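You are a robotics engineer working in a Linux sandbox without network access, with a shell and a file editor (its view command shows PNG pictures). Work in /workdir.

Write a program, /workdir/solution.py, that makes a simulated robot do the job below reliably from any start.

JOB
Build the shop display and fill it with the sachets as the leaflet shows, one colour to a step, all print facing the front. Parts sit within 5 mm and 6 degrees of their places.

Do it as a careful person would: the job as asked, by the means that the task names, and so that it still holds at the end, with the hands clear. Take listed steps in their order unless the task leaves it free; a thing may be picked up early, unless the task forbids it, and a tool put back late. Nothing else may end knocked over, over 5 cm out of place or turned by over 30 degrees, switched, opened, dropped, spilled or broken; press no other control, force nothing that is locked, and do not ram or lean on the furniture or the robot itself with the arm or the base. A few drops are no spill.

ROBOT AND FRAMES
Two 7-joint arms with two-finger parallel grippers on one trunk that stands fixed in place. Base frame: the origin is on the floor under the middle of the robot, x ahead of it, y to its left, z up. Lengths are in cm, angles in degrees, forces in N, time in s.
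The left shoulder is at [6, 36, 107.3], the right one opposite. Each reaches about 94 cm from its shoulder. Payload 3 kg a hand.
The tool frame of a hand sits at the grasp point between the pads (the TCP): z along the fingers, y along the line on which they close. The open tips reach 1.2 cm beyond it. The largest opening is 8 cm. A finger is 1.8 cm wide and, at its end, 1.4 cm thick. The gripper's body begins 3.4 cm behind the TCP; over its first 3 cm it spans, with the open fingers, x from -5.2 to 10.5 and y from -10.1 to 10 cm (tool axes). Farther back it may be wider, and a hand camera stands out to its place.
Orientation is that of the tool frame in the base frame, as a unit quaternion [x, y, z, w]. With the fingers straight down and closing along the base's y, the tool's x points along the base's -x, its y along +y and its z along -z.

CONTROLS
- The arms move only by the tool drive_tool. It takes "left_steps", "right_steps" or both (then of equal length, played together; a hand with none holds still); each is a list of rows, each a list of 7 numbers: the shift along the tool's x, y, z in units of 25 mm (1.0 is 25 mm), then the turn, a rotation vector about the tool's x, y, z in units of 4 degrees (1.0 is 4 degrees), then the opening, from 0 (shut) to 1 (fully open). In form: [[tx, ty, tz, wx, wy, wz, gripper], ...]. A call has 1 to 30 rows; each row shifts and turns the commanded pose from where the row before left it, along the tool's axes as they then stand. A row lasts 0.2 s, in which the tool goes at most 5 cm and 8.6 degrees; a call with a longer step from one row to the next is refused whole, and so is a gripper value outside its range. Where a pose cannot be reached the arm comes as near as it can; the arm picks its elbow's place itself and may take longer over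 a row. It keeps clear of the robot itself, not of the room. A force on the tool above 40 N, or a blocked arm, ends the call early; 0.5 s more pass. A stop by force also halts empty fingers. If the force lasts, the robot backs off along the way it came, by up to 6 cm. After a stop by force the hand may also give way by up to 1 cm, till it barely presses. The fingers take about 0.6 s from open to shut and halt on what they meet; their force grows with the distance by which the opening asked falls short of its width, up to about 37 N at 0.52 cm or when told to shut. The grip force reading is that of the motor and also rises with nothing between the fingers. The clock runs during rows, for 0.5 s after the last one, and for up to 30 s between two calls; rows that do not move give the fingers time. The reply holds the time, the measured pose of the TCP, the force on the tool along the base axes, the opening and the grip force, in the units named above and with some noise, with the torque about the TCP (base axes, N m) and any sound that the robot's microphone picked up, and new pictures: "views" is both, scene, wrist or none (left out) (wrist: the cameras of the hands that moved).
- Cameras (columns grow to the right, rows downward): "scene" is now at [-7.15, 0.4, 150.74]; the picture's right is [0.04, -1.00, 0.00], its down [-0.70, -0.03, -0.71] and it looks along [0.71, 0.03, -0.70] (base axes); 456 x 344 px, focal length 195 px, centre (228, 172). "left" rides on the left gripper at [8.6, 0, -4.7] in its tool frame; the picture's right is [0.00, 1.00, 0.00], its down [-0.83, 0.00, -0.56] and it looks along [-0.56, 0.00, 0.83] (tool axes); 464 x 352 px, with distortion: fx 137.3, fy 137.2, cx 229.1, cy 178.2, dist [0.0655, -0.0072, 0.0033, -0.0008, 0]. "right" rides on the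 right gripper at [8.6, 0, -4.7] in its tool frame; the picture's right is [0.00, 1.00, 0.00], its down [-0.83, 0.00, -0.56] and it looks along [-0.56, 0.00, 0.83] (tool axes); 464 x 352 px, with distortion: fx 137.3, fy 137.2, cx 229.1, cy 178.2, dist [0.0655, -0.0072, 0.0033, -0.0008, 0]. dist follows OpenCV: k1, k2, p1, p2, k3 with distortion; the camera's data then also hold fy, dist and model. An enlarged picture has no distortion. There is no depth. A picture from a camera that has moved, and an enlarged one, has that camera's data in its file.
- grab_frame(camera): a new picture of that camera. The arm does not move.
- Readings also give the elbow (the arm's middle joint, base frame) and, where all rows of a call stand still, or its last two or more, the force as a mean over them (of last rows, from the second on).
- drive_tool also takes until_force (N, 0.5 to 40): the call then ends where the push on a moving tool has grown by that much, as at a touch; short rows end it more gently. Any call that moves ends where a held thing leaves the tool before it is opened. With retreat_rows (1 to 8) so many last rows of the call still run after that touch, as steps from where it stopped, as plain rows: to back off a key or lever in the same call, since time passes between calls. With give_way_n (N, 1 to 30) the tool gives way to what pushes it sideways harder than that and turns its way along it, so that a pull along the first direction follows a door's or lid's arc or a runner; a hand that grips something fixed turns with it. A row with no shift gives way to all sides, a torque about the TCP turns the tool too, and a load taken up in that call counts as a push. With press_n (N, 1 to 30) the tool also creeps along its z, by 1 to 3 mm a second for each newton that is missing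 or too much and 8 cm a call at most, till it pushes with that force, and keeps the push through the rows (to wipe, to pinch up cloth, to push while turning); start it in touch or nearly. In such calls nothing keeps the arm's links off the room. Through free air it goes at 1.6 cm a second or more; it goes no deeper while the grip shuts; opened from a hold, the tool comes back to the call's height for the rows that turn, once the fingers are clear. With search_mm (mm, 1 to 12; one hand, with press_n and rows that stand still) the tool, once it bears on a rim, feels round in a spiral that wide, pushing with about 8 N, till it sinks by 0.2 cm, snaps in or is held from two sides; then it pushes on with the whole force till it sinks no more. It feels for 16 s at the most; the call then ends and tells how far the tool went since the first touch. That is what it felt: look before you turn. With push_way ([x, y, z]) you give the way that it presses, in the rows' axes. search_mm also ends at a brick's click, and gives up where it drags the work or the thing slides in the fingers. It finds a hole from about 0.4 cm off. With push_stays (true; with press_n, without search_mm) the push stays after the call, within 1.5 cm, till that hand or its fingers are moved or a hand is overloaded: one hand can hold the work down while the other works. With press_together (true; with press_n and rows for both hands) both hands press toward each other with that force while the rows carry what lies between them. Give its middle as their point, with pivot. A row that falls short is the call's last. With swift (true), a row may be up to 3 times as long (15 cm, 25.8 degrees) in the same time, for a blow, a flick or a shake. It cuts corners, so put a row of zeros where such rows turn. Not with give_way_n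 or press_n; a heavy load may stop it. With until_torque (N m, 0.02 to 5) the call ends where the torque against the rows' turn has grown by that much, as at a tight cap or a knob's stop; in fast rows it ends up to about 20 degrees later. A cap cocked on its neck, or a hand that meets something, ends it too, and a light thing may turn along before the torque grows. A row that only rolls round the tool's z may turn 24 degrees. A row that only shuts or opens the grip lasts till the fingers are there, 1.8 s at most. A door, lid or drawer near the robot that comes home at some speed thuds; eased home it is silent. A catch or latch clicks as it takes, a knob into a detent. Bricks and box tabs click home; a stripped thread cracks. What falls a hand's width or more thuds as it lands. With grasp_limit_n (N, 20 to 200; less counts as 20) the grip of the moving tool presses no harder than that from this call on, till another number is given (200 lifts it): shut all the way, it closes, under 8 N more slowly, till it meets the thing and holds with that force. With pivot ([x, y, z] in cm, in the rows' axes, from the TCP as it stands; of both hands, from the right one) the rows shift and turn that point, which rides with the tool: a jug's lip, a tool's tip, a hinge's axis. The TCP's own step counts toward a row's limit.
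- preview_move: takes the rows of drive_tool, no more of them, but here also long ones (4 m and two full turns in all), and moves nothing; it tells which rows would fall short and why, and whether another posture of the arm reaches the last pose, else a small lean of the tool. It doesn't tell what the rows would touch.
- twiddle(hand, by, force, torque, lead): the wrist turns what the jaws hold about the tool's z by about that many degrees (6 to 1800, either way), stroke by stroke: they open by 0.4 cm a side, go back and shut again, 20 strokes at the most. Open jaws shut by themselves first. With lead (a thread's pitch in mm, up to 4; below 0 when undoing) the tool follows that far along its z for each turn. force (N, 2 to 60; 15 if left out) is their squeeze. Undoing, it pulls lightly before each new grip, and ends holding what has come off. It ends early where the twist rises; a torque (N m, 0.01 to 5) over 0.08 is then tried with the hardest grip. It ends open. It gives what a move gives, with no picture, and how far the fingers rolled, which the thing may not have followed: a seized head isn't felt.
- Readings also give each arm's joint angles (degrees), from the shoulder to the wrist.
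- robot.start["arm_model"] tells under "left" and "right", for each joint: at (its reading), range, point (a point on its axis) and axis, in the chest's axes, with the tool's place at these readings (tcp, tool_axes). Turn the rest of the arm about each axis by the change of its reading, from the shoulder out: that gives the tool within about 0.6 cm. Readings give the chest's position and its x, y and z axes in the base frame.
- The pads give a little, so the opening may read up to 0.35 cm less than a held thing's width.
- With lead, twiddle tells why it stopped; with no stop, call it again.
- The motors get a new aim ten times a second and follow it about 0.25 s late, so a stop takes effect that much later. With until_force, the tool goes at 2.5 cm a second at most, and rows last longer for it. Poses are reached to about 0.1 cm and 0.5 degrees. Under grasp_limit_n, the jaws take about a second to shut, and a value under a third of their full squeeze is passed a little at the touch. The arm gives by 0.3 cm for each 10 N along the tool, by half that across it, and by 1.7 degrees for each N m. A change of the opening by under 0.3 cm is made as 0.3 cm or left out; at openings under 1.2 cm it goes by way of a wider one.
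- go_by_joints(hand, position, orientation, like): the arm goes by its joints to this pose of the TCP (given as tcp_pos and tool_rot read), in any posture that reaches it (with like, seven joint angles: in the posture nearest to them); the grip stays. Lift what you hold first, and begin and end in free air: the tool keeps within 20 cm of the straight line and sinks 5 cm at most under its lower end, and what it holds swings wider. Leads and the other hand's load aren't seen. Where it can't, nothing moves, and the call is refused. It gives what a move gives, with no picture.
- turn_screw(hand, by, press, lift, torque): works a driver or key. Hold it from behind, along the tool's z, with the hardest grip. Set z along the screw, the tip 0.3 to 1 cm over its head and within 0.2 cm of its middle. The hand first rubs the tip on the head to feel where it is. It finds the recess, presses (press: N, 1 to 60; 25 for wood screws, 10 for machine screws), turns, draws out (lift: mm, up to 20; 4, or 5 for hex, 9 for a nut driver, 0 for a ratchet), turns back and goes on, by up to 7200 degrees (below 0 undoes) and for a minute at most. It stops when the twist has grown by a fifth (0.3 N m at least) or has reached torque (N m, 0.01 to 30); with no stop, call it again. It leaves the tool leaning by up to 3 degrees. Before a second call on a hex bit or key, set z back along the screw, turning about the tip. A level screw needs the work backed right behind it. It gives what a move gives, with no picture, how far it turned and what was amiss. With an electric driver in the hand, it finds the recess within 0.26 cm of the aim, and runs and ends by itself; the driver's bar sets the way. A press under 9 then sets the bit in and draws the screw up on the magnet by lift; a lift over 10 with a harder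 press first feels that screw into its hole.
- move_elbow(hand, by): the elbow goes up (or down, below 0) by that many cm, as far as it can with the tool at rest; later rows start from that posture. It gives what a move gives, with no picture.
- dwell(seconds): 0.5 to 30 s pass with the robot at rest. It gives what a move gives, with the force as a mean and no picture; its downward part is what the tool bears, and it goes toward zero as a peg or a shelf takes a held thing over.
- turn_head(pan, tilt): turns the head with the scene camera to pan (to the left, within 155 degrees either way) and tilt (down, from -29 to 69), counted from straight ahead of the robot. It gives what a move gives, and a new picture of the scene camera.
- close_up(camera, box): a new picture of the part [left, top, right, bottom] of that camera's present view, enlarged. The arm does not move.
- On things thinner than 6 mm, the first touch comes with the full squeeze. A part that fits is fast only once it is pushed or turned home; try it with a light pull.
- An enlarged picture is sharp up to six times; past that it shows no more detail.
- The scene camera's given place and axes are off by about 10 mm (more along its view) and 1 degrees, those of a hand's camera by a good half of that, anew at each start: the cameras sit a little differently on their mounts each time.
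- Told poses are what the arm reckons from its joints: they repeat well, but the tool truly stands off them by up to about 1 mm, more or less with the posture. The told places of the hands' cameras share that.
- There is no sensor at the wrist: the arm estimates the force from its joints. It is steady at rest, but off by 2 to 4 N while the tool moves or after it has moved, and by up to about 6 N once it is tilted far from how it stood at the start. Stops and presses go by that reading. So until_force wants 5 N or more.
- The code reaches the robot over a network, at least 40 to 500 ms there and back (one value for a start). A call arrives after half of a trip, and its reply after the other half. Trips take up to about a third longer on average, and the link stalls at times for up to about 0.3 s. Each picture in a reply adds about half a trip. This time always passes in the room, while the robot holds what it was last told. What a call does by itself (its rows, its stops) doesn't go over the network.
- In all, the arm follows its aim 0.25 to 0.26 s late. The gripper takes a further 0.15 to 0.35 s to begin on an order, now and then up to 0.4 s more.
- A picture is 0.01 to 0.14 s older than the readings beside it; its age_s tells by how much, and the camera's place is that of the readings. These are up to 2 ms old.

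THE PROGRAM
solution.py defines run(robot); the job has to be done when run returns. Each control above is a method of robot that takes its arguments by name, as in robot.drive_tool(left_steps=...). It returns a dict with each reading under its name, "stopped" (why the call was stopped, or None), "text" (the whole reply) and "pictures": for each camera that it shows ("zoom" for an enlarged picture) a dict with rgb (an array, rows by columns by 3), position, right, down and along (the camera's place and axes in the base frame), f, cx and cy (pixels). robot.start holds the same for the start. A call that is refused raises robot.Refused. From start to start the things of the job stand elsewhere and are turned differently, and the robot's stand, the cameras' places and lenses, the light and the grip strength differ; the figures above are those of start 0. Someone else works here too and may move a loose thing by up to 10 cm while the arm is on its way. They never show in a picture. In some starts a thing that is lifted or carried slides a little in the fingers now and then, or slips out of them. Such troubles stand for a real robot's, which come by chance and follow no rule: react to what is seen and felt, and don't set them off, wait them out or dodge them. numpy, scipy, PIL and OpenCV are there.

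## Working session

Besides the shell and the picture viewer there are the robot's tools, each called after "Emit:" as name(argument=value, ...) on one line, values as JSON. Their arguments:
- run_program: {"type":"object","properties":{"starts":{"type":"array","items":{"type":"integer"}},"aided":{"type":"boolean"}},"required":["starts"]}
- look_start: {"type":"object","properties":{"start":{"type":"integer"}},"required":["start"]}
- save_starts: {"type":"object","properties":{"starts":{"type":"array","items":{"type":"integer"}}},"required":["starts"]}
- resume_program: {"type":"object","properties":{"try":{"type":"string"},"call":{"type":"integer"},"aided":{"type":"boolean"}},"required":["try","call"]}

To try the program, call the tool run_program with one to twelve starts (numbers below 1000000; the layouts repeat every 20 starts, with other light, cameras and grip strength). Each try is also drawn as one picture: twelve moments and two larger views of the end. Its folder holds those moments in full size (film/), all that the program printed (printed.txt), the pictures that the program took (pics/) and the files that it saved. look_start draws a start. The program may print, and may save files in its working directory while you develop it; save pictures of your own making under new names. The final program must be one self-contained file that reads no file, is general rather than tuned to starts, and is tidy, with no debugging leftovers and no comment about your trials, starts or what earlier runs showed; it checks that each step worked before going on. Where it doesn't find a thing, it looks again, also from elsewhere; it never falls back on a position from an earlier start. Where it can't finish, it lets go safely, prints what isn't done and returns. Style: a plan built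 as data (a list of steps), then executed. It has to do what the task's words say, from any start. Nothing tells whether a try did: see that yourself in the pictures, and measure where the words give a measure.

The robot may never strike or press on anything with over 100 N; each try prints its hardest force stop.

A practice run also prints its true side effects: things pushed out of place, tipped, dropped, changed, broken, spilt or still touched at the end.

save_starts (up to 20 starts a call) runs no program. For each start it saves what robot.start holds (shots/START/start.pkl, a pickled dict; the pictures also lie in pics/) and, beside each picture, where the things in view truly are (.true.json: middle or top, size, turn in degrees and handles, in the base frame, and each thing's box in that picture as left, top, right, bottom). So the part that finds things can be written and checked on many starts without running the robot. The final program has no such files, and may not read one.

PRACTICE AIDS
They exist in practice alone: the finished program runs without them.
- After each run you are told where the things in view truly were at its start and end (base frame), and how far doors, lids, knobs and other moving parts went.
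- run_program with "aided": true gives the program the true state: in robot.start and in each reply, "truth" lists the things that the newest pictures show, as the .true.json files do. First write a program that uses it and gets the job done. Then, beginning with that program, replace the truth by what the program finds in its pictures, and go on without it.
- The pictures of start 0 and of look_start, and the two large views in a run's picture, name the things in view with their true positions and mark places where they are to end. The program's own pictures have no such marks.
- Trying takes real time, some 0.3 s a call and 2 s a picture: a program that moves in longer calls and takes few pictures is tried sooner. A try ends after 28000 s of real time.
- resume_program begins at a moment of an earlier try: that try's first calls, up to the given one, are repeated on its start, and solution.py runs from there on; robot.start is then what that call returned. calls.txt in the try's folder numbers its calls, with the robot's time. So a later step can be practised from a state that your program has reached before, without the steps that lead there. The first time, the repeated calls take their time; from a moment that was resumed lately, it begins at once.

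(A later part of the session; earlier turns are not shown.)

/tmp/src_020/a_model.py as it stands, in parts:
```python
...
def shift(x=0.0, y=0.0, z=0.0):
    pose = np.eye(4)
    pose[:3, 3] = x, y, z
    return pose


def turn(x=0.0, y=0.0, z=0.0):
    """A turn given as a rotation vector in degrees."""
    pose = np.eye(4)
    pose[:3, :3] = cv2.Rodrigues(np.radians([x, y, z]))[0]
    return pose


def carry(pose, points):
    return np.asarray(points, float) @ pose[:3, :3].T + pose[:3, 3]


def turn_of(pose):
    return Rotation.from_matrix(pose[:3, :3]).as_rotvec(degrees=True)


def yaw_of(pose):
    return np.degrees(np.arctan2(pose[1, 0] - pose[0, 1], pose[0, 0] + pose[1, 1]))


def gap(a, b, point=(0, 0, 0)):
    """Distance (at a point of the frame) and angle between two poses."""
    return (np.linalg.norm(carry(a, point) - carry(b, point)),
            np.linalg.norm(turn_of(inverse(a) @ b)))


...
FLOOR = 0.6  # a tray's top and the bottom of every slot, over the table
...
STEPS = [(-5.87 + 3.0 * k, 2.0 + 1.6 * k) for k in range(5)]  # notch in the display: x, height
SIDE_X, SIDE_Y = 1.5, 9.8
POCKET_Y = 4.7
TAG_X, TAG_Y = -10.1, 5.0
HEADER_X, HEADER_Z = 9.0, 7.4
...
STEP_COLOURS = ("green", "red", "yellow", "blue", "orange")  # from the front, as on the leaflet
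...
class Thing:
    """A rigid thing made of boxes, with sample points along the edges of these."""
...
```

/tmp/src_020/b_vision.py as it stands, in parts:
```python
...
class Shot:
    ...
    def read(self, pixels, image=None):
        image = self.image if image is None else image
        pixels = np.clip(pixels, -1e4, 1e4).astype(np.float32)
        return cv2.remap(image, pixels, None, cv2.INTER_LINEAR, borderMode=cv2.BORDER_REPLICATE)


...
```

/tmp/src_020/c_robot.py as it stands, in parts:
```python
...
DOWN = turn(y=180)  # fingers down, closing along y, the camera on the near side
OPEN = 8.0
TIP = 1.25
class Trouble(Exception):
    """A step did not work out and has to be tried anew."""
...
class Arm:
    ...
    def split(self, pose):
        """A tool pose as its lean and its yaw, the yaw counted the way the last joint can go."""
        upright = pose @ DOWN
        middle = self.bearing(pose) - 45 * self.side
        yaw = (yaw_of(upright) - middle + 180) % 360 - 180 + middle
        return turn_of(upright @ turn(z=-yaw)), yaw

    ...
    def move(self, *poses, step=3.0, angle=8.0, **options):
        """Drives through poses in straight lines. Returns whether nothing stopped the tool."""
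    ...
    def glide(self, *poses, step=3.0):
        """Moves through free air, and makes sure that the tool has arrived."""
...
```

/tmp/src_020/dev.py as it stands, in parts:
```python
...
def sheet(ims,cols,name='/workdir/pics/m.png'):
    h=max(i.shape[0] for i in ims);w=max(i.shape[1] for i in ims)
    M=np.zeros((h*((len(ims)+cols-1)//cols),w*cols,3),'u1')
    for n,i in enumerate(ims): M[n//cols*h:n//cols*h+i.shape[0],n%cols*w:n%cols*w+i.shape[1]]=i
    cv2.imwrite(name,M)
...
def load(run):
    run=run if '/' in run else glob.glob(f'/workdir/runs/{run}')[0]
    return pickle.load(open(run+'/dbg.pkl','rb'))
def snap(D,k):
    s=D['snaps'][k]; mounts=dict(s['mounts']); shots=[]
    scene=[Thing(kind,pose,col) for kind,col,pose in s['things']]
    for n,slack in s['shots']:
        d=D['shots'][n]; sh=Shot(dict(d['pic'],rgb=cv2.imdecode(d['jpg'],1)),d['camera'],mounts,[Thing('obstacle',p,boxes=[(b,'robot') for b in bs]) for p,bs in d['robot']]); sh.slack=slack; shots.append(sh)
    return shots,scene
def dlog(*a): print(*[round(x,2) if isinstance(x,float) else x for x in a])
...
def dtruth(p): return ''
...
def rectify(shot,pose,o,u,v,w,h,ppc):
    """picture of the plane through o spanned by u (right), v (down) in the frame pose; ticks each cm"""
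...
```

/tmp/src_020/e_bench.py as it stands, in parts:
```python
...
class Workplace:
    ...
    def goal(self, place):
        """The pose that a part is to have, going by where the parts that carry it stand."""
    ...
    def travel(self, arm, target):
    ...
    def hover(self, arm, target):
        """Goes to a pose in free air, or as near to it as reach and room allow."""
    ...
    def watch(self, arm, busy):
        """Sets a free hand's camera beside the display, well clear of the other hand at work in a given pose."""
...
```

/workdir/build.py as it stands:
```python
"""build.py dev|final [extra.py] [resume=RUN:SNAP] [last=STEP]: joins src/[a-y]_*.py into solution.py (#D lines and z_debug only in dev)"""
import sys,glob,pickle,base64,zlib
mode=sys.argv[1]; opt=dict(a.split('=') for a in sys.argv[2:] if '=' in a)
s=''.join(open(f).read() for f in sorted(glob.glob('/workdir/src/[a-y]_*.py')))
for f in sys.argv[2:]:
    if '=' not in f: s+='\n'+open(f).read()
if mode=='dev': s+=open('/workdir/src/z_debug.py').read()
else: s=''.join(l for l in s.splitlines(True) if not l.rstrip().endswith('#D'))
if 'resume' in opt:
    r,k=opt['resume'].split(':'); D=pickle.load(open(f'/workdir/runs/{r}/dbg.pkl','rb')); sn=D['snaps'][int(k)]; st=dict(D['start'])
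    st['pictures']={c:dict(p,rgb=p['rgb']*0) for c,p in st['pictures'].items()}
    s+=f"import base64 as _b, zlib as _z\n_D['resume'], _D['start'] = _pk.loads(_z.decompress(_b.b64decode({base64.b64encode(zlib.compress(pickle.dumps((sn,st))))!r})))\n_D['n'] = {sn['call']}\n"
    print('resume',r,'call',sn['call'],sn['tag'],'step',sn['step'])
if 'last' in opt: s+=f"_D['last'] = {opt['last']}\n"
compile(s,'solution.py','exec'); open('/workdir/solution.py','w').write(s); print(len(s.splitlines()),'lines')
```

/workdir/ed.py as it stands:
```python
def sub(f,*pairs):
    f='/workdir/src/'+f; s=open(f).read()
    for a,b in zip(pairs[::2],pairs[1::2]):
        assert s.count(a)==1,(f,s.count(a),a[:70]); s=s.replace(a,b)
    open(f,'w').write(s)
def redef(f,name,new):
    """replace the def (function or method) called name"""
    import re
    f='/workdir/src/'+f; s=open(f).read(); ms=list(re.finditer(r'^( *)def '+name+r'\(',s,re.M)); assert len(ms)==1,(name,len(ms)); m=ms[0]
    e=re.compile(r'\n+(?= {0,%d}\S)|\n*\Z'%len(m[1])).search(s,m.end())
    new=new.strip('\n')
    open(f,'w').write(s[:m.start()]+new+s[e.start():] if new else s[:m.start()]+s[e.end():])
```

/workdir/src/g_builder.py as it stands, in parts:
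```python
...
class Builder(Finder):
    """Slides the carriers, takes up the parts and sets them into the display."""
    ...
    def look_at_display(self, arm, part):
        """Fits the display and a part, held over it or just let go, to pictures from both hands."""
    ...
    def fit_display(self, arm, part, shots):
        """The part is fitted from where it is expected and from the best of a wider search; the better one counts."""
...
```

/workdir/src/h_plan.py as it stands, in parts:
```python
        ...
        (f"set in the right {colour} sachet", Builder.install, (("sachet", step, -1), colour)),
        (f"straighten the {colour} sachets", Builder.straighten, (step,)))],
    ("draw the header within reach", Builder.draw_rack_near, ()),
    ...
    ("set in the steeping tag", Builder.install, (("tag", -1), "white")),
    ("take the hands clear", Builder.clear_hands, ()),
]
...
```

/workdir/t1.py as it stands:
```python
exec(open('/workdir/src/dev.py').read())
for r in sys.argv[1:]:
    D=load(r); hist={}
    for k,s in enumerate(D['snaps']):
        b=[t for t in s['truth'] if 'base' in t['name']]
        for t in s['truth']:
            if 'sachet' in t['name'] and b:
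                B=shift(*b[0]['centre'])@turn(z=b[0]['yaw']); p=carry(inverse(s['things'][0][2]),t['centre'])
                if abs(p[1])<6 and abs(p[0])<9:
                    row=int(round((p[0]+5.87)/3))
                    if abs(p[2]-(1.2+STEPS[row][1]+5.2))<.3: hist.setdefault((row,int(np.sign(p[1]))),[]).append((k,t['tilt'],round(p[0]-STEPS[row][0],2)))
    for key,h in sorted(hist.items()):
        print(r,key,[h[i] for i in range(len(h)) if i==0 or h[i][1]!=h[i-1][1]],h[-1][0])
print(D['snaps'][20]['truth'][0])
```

```bash
cd /workdir && cp -r src /tmp/src_021 && cat ed.py && python3 - <<'EOF'
exec(open('ed.py').read())
redef('src/g_builder.py','straighten','''    def tip_sachets(self, step, way):
        """Tips both sachets of a step to a slight lean with the open fingertips, backward (way 1) or forward (-1)."""
        arm, middle = self.right, self.goal(("sachet", step, 0))
        corner_to_tool = turn(y=-25 if way > 0 else 0) @ DOWN @ shift(0.9 * way, 0, -TIP)
        start, end = (middle @ shift(way * x, 0, 9.9) @ corner_to_tool for x in (-1.6, 0.3))
        arm.opening = OPEN
        self.travel(arm, shift(z=3) @ start)
        if arm.move(start, step=0.5, until_force=7):
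            arm.move(end, end, step=0.2)
        arm.glide(shift(z=0.5) @ start, shift(z=3) @ start, step=0.7)

    def straighten(self, step, ways, leans):
        """Tips the sachets of a step in the given ways, which centres their feet, till they lean within a range."""
        arm, sachets = self.right, [self.built["sachet", step, side] for side in (-1, 1)]
        for _ in range(3):
            above = self.goal(("sachet", step, 0)) @ shift(z=16) @ DOWN
            arm.opening = 1.8
            self.watch(self.left, shift(z=-6) @ above)
            self.hover(arm, above)
            self.fit_display(arm, sachets[1], self.look_at_display(arm, sachets[0]))
            seen = [turn_of(inverse(self.base.pose) @ sachet.pose)[1] for sachet in sachets]
            dlog("tops", np.array(seen), np.array([carry(inverse(self.goal(("sachet", step, 0))) @ s.pose, (0, 0, 10))[0] for s in sachets]), [dtruth(s) for s in sachets])  #D
            if leans[0] < min(seen) and max(seen) < leans[1]:
                return
            for way in ways:
                self.tip_sachets(step, way)
        if np.abs(seen).max() > 6:
            raise Trouble(f"the sachets of step {step + 1} lean too far")
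''')
sub('src/h_plan.py','''        (f"straighten the {colour} sachets", Builder.straighten, (step,)))],''','''        (f"rest the {colour} sachets forward", Builder.straighten, (step, (1, -1), (-3.8, -1.8))))],''',
'''    ("take the hands clear"''','''    *[(f"straighten the {colour} sachets", Builder.straighten, (step, (1,), (-3.8, 6)))
      for step, colour in enumerate(STEP_COLOURS)],
    ("take the hands clear"''')
EOF
python3 build.py dev
```

```text
def sub(f,*pairs):
    f='/workdir/src/'+f; s=open(f).read()
    for a,b in zip(pairs[::2],pairs[1::2]):
        assert s.count(a)==1,(f,s.count(a),a[:70]); s=s.replace(a,b)
    open(f,'w').write(s)
def redef(f,name,new):
    """replace the def (function or method) called name"""
    import re
    f='/workdir/src/'+f; s=open(f).read(); ms=list(re.finditer(r'^( *)def '+name+r'\(',s,re.M)); assert len(ms)==1,(name,len(ms)); m=ms[0]
    e=re.compile(r'\n+(?= {0,%d}\S)|\n*\Z'%len(m[1])).search(s,m.end())
    new=new.strip('\n')
    open(f,'w').write(s[:m.start()]+new+s[e.start():] if new else s[:m.start()]+s[e.end():])
1921 linesTraceback (most recent call last):
  File "<stdin>", line 2, in <module>
  File "<string>", line 9, in redef
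FileNotFoundError: [Errno 2] No such file or directory: '/workdir/src/src/g_builder.py'
```

```bash
cd /workdir && python3 - <<'EOF'
exec(open('ed.py').read())
redef('g_builder.py','straighten','''    def tip_sachets(self, step, way):
        """Tips both sachets of a step to a slight lean with the open fingertips, backward (way 1) or forward (-1)."""
        arm, middle = self.right, self.goal(("sachet", step, 0))
        corner_to_tool = turn(y=-25 if way > 0 else 0) @ DOWN @ shift(0.9 * way, 0, -TIP)
        start, end = (middle @ shift(way * x, 0, 9.9) @ corner_to_tool for x in (-1.6, 0.3))
        arm.opening = OPEN
        self.travel(arm, shift(z=3) @ start)
        if arm.move(start, step=0.5, until_force=7):
            arm.move(end, end, step=0.2)
        arm.glide(shift(z=0.5) @ start, shift(z=3) @ start, step=0.7)

    def straighten(self, step, ways, leans):
        """Tips the sachets of a step in the given ways, which centres their feet, till they lean within a range."""
        arm, sachets = self.right, [self.built["sachet", step, side] for side in (-1, 1)]
        for _ in range(3):
            above = self.goal(("sachet", step, 0)) @ shift(z=16) @ DOWN
            arm.opening = 1.8
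            self.watch(self.left, shift(z=-6) @ above)
            self.hover(arm, above)
            self.fit_display(arm, sachets[1], self.look_at_display(arm, sachets[0]))
            seen = [turn_of(inverse(self.base.pose) @ sachet.pose)[1] for sachet in sachets]
            dlog("tops", np.array(seen), np.array([carry(inverse(self.goal(("sachet", step, 0))) @ s.pose, (0, 0, 10))[0] for s in sachets]), [dtruth(s) for s in sachets])  #D
            if leans[0] < min(seen) and max(seen) < leans[1]:
                return
            for way in ways:
                self.tip_sachets(step, way)
        if np.abs(seen).max() > 7:
            raise Trouble(f"the sachets of step {step + 1} lean too far")
''')
sub('h_plan.py','''        (f"straighten the {colour} sachets", Builder.straighten, (step,)))],''','''        (f"rest the {colour} sachets forward", Builder.straighten, (step, (1, -1), (-3.8, -1.8))))],''',
'''    ("take the hands clear"''','''    *[(f"straighten the {colour} sachets", Builder.straighten, (step, (1,), (-3.8, 7)))
      for step, colour in enumerate(STEP_COLOURS)],
    ("take the hands clear"''')
EOF
python3 build.py dev
```

```text
1930 lines
```

Emit:
run_program(starts=[42,61], aided=true)

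```text
start 42: the program ran to its end; ended at 1144 s after 649 calls; force stops 0; side effects: none; picture: runs/022_start42/film.png
truly, at the start (base frame, cm): display base middle [66.7, -1.8, 73.0], turned -95.0 degrees; stepped side middle [61.3, -40.3, 79.0], turned -90.0 degrees; stepped side middle [61.3, -44.7, 79.0], turned -90.0 degrees; pocket rail middle [66.7, 38.3, 74.0], turned -164.0 degrees; pocket rail middle [67.9, 31.3, 74.0], turned 3.0 degrees; pocket rail middle [68.2, 26.3, 74.0], turned 3.0 degrees; pocket rail middle [68.5, 21.3, 74.0], turned 3.0 degrees; pocket rail middle [68.8, 16.3, 74.0], turned 3.0 degrees; moringa sachet middle [63.3, -31.4, 77.8], turned -90.0 degrees; moringa sachet middle [56.1, -22.0, 77.8], turned -90.0 degrees; roselle sachet middle [66.9, -31.4, 77.8], turned -90.0 degrees; roselle sachet middle [59.7, -22.0, 77.8], turned -90.0 degrees; lemongrass sachet middle [52.5, -22.0, 77.8], turned -90.0 degrees; lemongrass sachet middle [59.7, -31.4, 77.8], turned -90.0 degrees; blue pea sachet middle [56.1, -31.4, 77.8], turned -90.0 degrees; blue pea sachet middle [66.9, -22.0, 77.8], turned -90.0 degrees
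truly, at the end (base frame, cm): display base middle [57.0, -2.0, 73.0], turned -95.0 degrees; stepped side middle [59.4, 7.7, 79.0], turned -95.0 degrees; stepped side middle [57.7, -12.0, 79.0], turned -95.0 degrees; pocket rail middle [63.2, -2.7, 82.4], turned -95.0 degrees; pocket rail middle [60.2, -2.4, 80.8], turned 85.0 degrees; pocket rail middle [57.2, -2.2, 79.2], turned 85.0 degrees; pocket rail middle [54.2, -1.9, 77.6], turned 85.0 degrees; pocket rail middle [51.2, -1.6, 76.0], turned 85.0 degrees; moringa sachet middle [50.5, -6.3, 80.4], turned -95.0 degrees; moringa sachet middle [51.3, 3.0, 80.4], turned -95.0 degrees; roselle sachet middle [54.0, -6.7, 82.0], turned -95.0 degrees; roselle sachet middle [54.8, 2.6, 82.0], turned -95.0 degrees; lemongrass sachet middle [57.8, 2.6, 83.6], turned -95.0 degrees; lemongrass sachet middle [57.1, -6.9, 83.6], turned -95.0 degrees; blue pea sachet middle [60.0, -7.2, 85.2], turned -95.0 degrees; blue pea sachet middle [60.8, 2.3, 85.2], turned -95.0 degrees
The display is built and filled.

start 61: the program ran to its end; ended at 1131 s after 662 calls; force stops 0; side effects: none; picture: runs/022_start61/film.png
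truly, at the start (base frame, cm): display base middle [70.9, 3.0, 73.0], turned -87.0 degrees; stepped side middle [66.3, -35.3, 79.0], turned -90.0 degrees; stepped side middle [66.3, -39.7, 79.0], turned -90.0 degrees; pocket rail middle [73.7, 41.2, 74.0], turned -2.0 degrees; pocket rail middle [73.5, 36.2, 74.0], turned -2.0 degrees; pocket rail middle [73.3, 31.2, 74.0], turned -2.0 degrees; pocket rail middle [73.2, 26.2, 74.0], turned -2.0 degrees; pocket rail middle [73.0, 21.2, 74.0], turned -2.0 degrees; moringa sachet middle [68.3, -26.4, 77.8], turned -90.0 degrees; moringa sachet middle [61.1, -17.0, 77.8], turned -90.0 degrees; roselle sachet middle [71.9, -26.4, 77.8], turned -90.0 degrees; roselle sachet middle [64.7, -17.0, 77.8], turned -90.0 degrees; lemongrass sachet middle [57.5, -17.0, 77.8], turned -90.0 degrees; lemongrass sachet middle [64.7, -26.4, 77.8], turned -90.0 degrees; blue pea sachet middle [61.1, -26.4, 77.8], turned -90.0 degrees; blue pea sachet middle [71.9, -17.0, 77.8], turned -90.0 degrees
truly, at the end (base frame, cm): display base middle [60.2, 2.7, 73.0], turned -87.0 degrees; stepped side middle [61.3, 12.6, 79.0], turned -87.0 degrees; stepped side middle [62.2, -7.1, 79.0], turned -87.0 degrees; pocket rail middle [66.4, 2.9, 82.4], turned -87.0 degrees; pocket rail middle [63.4, 2.7, 80.8], turned -87.0 degrees; pocket rail middle [60.4, 2.6, 79.2], turned -87.0 degrees; pocket rail middle [57.4, 2.4, 77.6], turned -87.0 degrees; pocket rail middle [54.4, 2.3, 76.0], turned -87.0 degrees; moringa sachet middle [54.3, -2.5, 80.4], turned -87.0 degrees; moringa sachet middle [53.9, 6.9, 80.4], turned -87.0 degrees; roselle sachet middle [57.8, -2.2, 82.0], turned -87.0 degrees; roselle sachet middle [57.4, 7.1, 82.0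], turned -87.0 degrees; lemongrass sachet middle [60.3, 7.3, 83.6], turned -87.0 degrees; lemongrass sachet middle [60.8, -2.1, 83.6], turned -87.0 degrees; blue pea sachet middle [63.4, -1.9, 85.2], turned -87.0 degrees; blue pea sachet middle [62.9, 7.5, 85.2], turned -87.0 degrees
The display is built and filled.
```

```bash
cd /workdir; grep -h tops runs/022*/log.txt | sed -E 's/<sachet est-true //g; s/ yaw [-0-9.]+//g; s/ c[0-9]+//' | cut -c1-130; OMP_NUM_THREADS=1 python3 t1.py 022_start42 022_start61 | sed 's/np.float64//g'
```

```text
[451 s54] tops [-1.63  4.42] [-0.2   0.83] ['[ 0.04 -0.06 -0.06] tilt 1>', '[0.02 0.03 0.02] tilt 5>']
[475 s55] tops [-2.73 -2.42] [-0.35 -0.43] ['[ 0.02 -0.09 -0.05] tilt 2>', '[-0.02  0.05  0.06] tilt 3>']
[553 s65] tops [-1.24  5.07] [-0.16  0.93] ['[-0.03 -0.1  -0.05] tilt 1>', '[0.01 0.07 0.03] tilt 6>']
[577 s66] tops [-3.02 -2.58] [-0.45 -0.45] ['[-0.01 -0.06 -0.03] tilt 3>', '[ 0.03  0.05 -0.05] tilt 3>']
[656 s76] tops [-1.49 -1.84] [-0.19 -0.35] ['[ 0.03  0.   -0.06] tilt 1>', '[-0.03  0.03 -0.07] tilt 2>']
[680 s77] tops [-2.98 -1.99] [-0.36 -0.38] ['[ 0.09  0.01 -0.06] tilt 2>', '[-0.04  0.06 -0.07] tilt 2>']
[758 s87] tops [-3.57  4.56] [-0.5   0.83] ['[-0.05 -0.05  0.06] tilt 3>', '[-0.02  0.04  0.05] tilt 5>']
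[782 s88] tops [-4.14 -2.71] [-0.56 -0.44] ['[ 0.05 -0.05  0.07] tilt 4>', '[-0.09 -0.01  0.06] tilt 3>']
[807 s89] tops [-4.82 -2.82] [-0.61 -0.46] ['[ 0.08 -0.07  0.08] tilt 4>', '[-0.08 -0.01  0.06] tilt 3>']
[906 s99] tops [-2.11 -1.98] [-0.19 -0.34] ['[ 3.15 -0.22  1.63] tilt 4>', '[ 2.86 -0.21  1.62] tilt 3>']
[1057 s115] tops [-3.78 -3.63] [-0.49 -0.51] ['[0.06 0.01 0.12] tilt 3>', '[-0.02  0.02  0.06] tilt 3>']
[1063 s117] tops [-4.33 -4.04] [-0.59 -0.55] ['[0.02 0.03 0.13] tilt 3>', '[-0.    0.05  0.06] tilt 3>']
[1079 s118] tops [0.13 0.86] [0.34 0.37] ['[ 0.05 -0.01  0.13] tilt 2>', '[-0.02  0.11  0.07] tilt 2>']
[1085 s120] tops [-3.87 -3.03] [-0.42 -0.48] ['[ 0.12 -0.03  0.08] tilt 2>', '[-0.03  0.02  0.09] tilt 3>']
[1102 s121] tops [0.85 2.53] [0.5 0.5] ['[ 0.12 -0.08  0.13] tilt 3>', '[ 0.06 -0.09  0.11] tilt 2>']
[1108 s123] tops [-5.44 -3.38] [-0.62 -0.53] ['[ 0.13 -0.05  0.07] tilt 4>', '[ 0.02 -0.04  0.05] tilt 3>']
[1124 s124] tops [-0.39  2.09] [0.43 0.48] ['[0.23 0.03 0.07] tilt 2>', '[0.04 0.04 0.06] tilt 2>']
[1130 s126] tops [-3.53 -2.74] [-0.23 -0.45] ['[ 2.68 -0.13  1.67] tilt 2>', '[ 2.4  -0.13  1.63] tilt 2>']
[429 s54] tops [-2.13 -1.72] [-0.45 -0.35] ['[-0.   -0.04  0.03] tilt 3>', '[ 0.03 -0.01  0.03] tilt 2>']
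[452 s55] tops [-2.09 -2.25] [-0.46 -0.44] ['[-0.06 -0.05  0.03] tilt 3>', '[-0.06 -0.01  0.04] tilt 2>']
[528 s65] tops [3.27 3.45] [0.55 0.67] ['[-0.02 -0.04  0.05] tilt 3>', '[0.06 0.   0.05] tilt 4>']
[552 s66] tops [-1.91 -3.22] [-0.4  -0.49] ['[-0.04 -0.07  0.06] tilt 2>', '[-0.05  0.08  0.09] tilt 3>']
[627 s76] tops [ 0.08 -5.05] [-0.04 -0.88] ['[-0.   -0.06  0.03] tilt 0>', '[-0.04 -0.06  0.05] tilt 6>']
[650 s77] tops [-1.74 -4.09] [-0.36 -0.66] ['[-0.01 -0.03  0.03] tilt 3>', '[-0.03 -0.03  0.05] tilt 4>']
[674 s78] tops [-2.15 -4.32] [-0.49 -0.71] ['[-0.1  -0.03  0.04] tilt 3>', '[-0.06 -0.01  0.04] tilt 5>']
[770 s88] tops [-0.12  5.08] [0.   0.88] ['[ 0.03 -0.1   0.05] tilt 0>', '[0.03 0.03 0.06] tilt 6>']
[794 s89] tops [-2.51 -2.74] [-0.41 -0.48] ['[0.01 0.01 0.05] tilt 3>', '[-0.07  0.02  0.06] tilt 3>']
[872 s99] tops [2.66 5.3 ] [0.55 0.99] ['[3.44 0.07 1.73] tilt 3>', '[3.62 0.18 1.64] tilt 3>']
[895 s100] tops [-3.7  -3.36] [-0.52 -0.52] ['[2.87 0.03 1.7 ] tilt 3>', '[2.81 0.15 1.64] tilt 3>']
[1021 s116] tops [-3.69 -3.07] [-0.59 -0.52] ['[ 0.01 -0.04  0.1 ] tilt 4>', '[-0.01  0.    0.06] tilt 3>']
[1052 s118] tops [-2.88 -4.25] [-0.53 -0.59] ['[-0.06  0.01  0.1 ] tilt 3>', '[0.06 0.06 0.06] tilt 3>']
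[1068 s119] tops [2.44 0.76] [0.43 0.33] ['[-0.02 -0.05  0.1 ] tilt 2>', '[-0.   -0.01  0.08] tilt 2>']
[1073 s121] tops [-2.98 -5.67] [-0.62 -0.9 ] ['[-0.05 -0.05  0.07] tilt 4>', '[-0.03 -0.05  0.1 ] tilt 5>']
[1090 s122] tops [2.52 0.69] [0.34 0.24] ['[-0.09 -0.01  0.08] tilt 1>', '[ 0.03 -0.08  0.13] tilt 1>']
[1095 s124] tops [-2.82 -3.48] [-0.45 -0.52] ['[ 0.01 -0.06  0.06] tilt 3>', '[ 0.06 -0.01  0.06] tilt 3>']
[1101 s126] tops [-3.96 -4.19] [-0.56 -0.64] ['[2.91 0.01 1.67] tilt 3>', '[2.92 0.17 1.66] tilt 3>']
[1117 s127] tops [1.33 0.83] [0.42 0.27] ['[3.41 0.04 1.69] tilt 3>', '[3.38 0.2  1.69] tilt 3>']
022_start42 (0, -1) [(51, 1, (-0.1)), (54, 2, (-0.16)), (87, 3, (-0.14))] 127
022_start42 (0, 1) [(47, 1, (-0.04)), (51, 5, (0.44)), (54, 3, (-0.2))] 127
022_start42 (1, -1) [(62, 1, (0.01)), (65, 3, (-0.16)), (117, 2, (0.24))] 127
022_start42 (1, 1) [(58, 0, (0.14)), (62, 6, (0.54)), (65, 3, (-0.21)), (117, 2, (0.29))] 127
022_start42 (2, -1) [(73, 1, (0.04)), (76, 2, (-0.1)), (120, 3, (0.31))] 127
022_start42 (2, 1) [(69, 1, (0.05)), (73, 2, (-0.03)), (80, 3, (-0.04)), (120, 2, (0.25))] 127
022_start42 (3, -1) [(84, 3, (-0.05)), (87, 4, (-0.21)), (123, 2, (0.3))] 127
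022_start42 (3, 1) [(80, 1, (0.07)), (84, 5, (0.59)), (87, 3, (-0.07)), (123, 2, (0.33))] 127
022_start61 (0, -1) [(51, 3, (-0.14)), (109, 4, (-0.22))] 128
022_start61 (0, 1) [(47, 2, (-0.13)), (58, 3, (-0.11))] 128
022_start61 (1, -1) [(62, 3, (0.35)), (65, 2, (-0.14)), (73, 3, (-0.14)), (118, 2, (0.23))] 128
022_start61 (1, 1) [(58, 3, (0.3)), (62, 4, (0.38)), (65, 3, (-0.13)), (118, 2, (0.26))] 128
022_start61 (2, -1) [(73, 0, (0.06)), (76, 3, (-0.15)), (96, 4, (-0.19)), (121, 1, (0.23))] 128
022_start61 (2, 1) [(69, 2, (-0.1)), (73, 6, (-0.3)), (76, 4, (-0.22)), (77, 5, (-0.21)), (79, 4, (-0.21)), (85, 5, (-0.19)), (121, 1, (0.16))] 128
022_start61 (3, -1) [(85, 0, (0.08)), (88, 3, (-0.1))] 128
022_start61 (3, 1) [(81, 2, (0.33)), (85, 6, (0.52)), (88, 3, (-0.07))] 128
{'name': 'display base', 'centre': [60.2, 2.7, 73.0], 'size': [23.6, 23.5, 2.0], 'yaw': -87.0, 'tilt': 0, 'foot_top_z': [72.0, 74.0]}
```

```bash
cd /workdir && grep -h "END real" runs/02*/log.txt; grep -h -E "TROUBLE|STOP" runs/022*/log.txt | grep -v touch | cut -c1-200; grep -h "entry" runs/02*/log.txt | awk '{k=($5=="sachet"||$6=="sachet")?"sachet":($6=="tag"?"tag":$5); w=(k=="sachet"||k=="tag")?$7:$6; f=(k=="sachet"||k=="tag")?$8:$7; print k,w,f}' | sort | uniq -c; nproc; ls -la runs/022_start42 runs/022_start61 --time-style=full-iso | grep -E "log|calls"
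```

```text
[1070 c552 s102] END real 1577.02 cpu 125.03
[840 c492 s99] END real 1182.12 cpu 112.31
[1060 c587 s105] END real 1577.56 cpu 129.77
[918 c535 s104] END real 1295.6 cpu 111.23
[1000 c565 s116] END real 1321.13 cpu 152.74
[1032 c547 s114] END real 1317.14 cpu 139.21
[1144 c647 s127] END real 1597.94 cpu 164.17
[1131 c660 s128] END real 1598.4 cpu 159.18
      8 header 0 True
     40 rail 0 True
      1 rail 0.12 True
     80 sachet 0 True
      1 side 0 False
     15 side 0 True
      2 side 0.12 True
     16 tag 0 True
2
-rw-r--r--  1 agent agent    14727 1970-01-01 00:00:00.000000000 +0000 calls.txt
-rw-r--r--  1 agent agent    95088 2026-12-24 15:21:11.515530241 +0000 log.txt
-rw-r--r--  1 agent agent    15018 1970-01-01 00:00:00.000000000 +0000 calls.txt
-rw-r--r--  1 agent agent    96537 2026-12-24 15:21:10.515562172 +0000 log.txt
```

```bash
cd /workdir && cat > aud.py <<'EOF'
"""aud.py RUN...: the largest fitted offset (mm) and angle of each kind of part from its nominal place at the end"""
exec(open('/workdir/src/dev.py').read())
def nominal(place):
    kind,*w=place
    if kind=='side': return shift(SIDE_X,w[0]*SIDE_Y,FLOOR)
    if kind=='tag': return shift(TAG_X,w[0]*TAG_Y,FLOOR)
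    if kind=='header': return shift(HEADER_X,0,FLOOR+HEADER_Z)
    x,z=STEPS[w[0]]
    return shift(x+.07,0,FLOOR+z) if kind=='rail' else shift(x+.07,w[1]*POCKET_Y,2*FLOOR+z)
for pat in sys.argv[1:]:
  for r in sorted(glob.glob('/workdir/runs/'+pat)):
    D=load(r); s=D['snaps'][-1]; B=s['things'][0][2]; out={}
    for place,i in s['built'].items():
        k,c,P=s['things'][i]; t=Thing(k,P,c)
        if P is None: continue
        if k=='rail' and P[:3,0]@B[:3,0]<0: P=P@turn(z=180)
        out.setdefault(k,[]).append(gap(P,B@nominal(place),t.middle))
    print(r.split('/')[-1],len(s['built']),' '.join(f"{k} {10*np.max(v,0)[0]:.1f}/{np.max(v,0)[1]:.1f}" for k,v in out.items()))
EOF
OMP_NUM_THREADS=1 python3 aud.py '02*'; grep -n "tag" runs/022_start61/log.txt | grep -E "look|inhand" | cut -c1-120
```

```text
020_start37 20 side 1.0/1.2 rail 1.4/1.4 sachet 5.6/5.0 header 1.3/0.1 tag 0.8/1.1
020_start43 20 side 1.0/0.8 rail 1.7/1.9 sachet 4.7/4.5 header 1.2/0.0 tag 0.3/1.0
020_start49 20 side 1.2/0.7 rail 1.9/3.4 sachet 5.6/5.7 header 2.2/0.2 tag 0.9/1.1
020_start56 20 side 2.0/1.7 rail 2.2/1.5 sachet 5.0/5.8 header 1.5/0.1 tag 0.7/0.4
021_start42 20 side 1.2/1.2 rail 1.8/1.2 sachet 4.4/5.9 header 1.4/0.1 tag 0.8/1.1
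021_start63 20 side 1.2/0.7 rail 1.6/2.0 sachet 4.5/3.1 header 2.4/0.9 tag 0.8/1.0
022_start42 20 side 1.9/1.0 rail 2.2/2.1 sachet 5.9/3.7 header 2.0/0.5 tag 0.9/1.1
022_start61 20 side 1.9/0.6 rail 1.3/2.2 sachet 5.0/3.5 header 0.7/0.5 tag 0.9/0.8
776:[949 c562 s107] look black tag True 0.68 7.83 
806:[983 c583 s111] look white tag True 0.94 20.66 
```

```bash
cd /workdir && cat > t6.py <<'EOF'
exec(open('/workdir/aud.py').read().split('for pat')[0])
for r in sys.argv[1:]:
    D=load(r); s=D['snaps'][-1]; B=s['things'][0][2]
    b=[t for t in s['truth'] if 'base' in t['name']][0]
    print(r,'base est-true',carry(B,(0,0,1))-b['centre'], yaw_of(B))
    for place,i in s['built'].items():
        k,c,P=s['things'][i]; t=Thing(k,P,c)
        if k in('sachet','rail','side'):
            tr=min([x for x in s['truth'] if k in x['name']],key=lambda x:np.linalg.norm(t.centre-x['centre']))
            Bt=shift(*np.array(b['centre'])-(0,0,1))@turn(z=yaw_of(B))
            print(place,carry(inverse(B@nominal(place)),t.centre)-t.middle,(carry(inverse(Bt@nominal(place)),tr['centre'])-t.middle) if np.linalg.norm(t.centre-tr['centre'])<1 else '')
EOF
OMP_NUM_THREADS=1 python3 t6.py 022_start42 022_start61
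```

```text
022_start42 base est-true [-0.15  0.05  0.  ] -4.8580887858752115
('side', 1) [-0.02  0.09  0.01] [0.07 0.07 0.  ]
('side', -1) [-0.08 -0.14  0.09] [ 0.04 -0.1   0.  ]
('rail', 0) [-0.12 -0.11  0.03] [-0.01 -0.09 -0.  ]
('rail', 1) [-0.06 -0.16 -0.02] [ 0.   -0.14 -0.  ]
('rail', 2) [-0.01 -0.19 -0.  ] [ 0.02 -0.18 -0.  ]
('rail', 3) [-0.   -0.22 -0.03] [ 0.02 -0.13 -0.  ]
('rail', 4) [ 0.04 -0.17 -0.01] [ 0.04 -0.17 -0.  ]
('sachet', 0, 1) [-0.28 -0.21  0.06] [-0.3  -0.2  -0.01]
('sachet', 0, -1) [-0.26 -0.23  0.12] [-0.31 -0.14 -0.01]
('sachet', 1, 1) [ 0.25 -0.24  0.06] [ 0.22 -0.3  -0.01]
('sachet', 1, -1) [ 0.25 -0.33  0.11] [ 0.21 -0.24 -0.01]
('sachet', 2, 1) [ 0.31 -0.16  0.06] [ 0.21 -0.05 -0.01]
('sachet', 2, -1) [ 0.45 -0.24  0.09] [ 0.31 -0.17 -0.01]
('sachet', 3, 1) [ 0.35 -0.11  0.05] [ 0.22 -0.09 -0.01]
('sachet', 3, -1) [ 0.52 -0.25  0.08] [ 0.23 -0.23 -0.01]
('sachet', 4, 1) [-0.22 -0.06  0.02] 
('sachet', 4, -1) [ 0.07 -0.17  0.06] 
022_start61 base est-true [-0.01 -0.04  0.  ] 2.568763817173147
('side', 1) [-0.03  0.07  0.03] [0.04 0.04 0.  ]
('side', -1) [0.18 0.02 0.07] [ 0.06 -0.08  0.  ]
('rail', 0) [-0.1  -0.07  0.  ] [-0.01 -0.14 -0.  ]
('rail', 1) [-0.03 -0.11 -0.01] [-0.01 -0.17 -0.  ]
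('rail', 2) [-0.01 -0.13 -0.  ] [-0.   -0.11 -0.  ]
('rail', 3) [ 0.06 -0.12  0.  ] [-0.   -0.14 -0.  ]
('rail', 4) [-0.04 -0.04  0.01] [ 0.   -0.08 -0.  ]
('sachet', 0, 1) [-0.34 -0.2   0.05] [-0.31 -0.22 -0.01]
('sachet', 0, -1) [-0.37 -0.32  0.08] [-0.33 -0.23 -0.01]
('sachet', 1, 1) [ 0.2  -0.14  0.05] [ 0.2  -0.18 -0.01]
('sachet', 1, -1) [ 0.14 -0.15  0.08] [ 0.18 -0.09 -0.01]
('sachet', 2, 1) [ 0.18 -0.22  0.05] [ 0.11 -0.11 -0.01]
('sachet', 2, -1) [0.05 0.01 0.1 ] [ 0.18 -0.12 -0.01]
('sachet', 3, 1) [-0.23  0.    0.04] [-0.29 -0.03 -0.01]
('sachet', 3, -1) [-0.22 -0.07  0.05] [-0.21 -0.04 -0.01]
('sachet', 4, 1) [0.11 0.06 0.08] 
('sachet', 4, -1) [ 0.21 -0.12  0.08] 
```

```bash
cd /workdir && cat > t7.py <<'EOF'
exec(open('/workdir/src/dev.py').read())
D=load('022_start61'); ims=[]
for k,s in enumerate(D['snaps']):
    if s['tag']=='display' and s['things'][s['part']][0]=='tag' and s['arms']['left'][2] is not None:
        shots,scene=snap(D,k); t=scene[s['part']]
        for sh in shots: ims.append(rectify(sh,t.pose,(-.2,4,4.7),(0,-1,0),(0,0,-1),8,5.2,50))
sheet(ims,2)
EOF
OMP_NUM_THREADS=1 python3 t7.py
```

```text
(no output)
```

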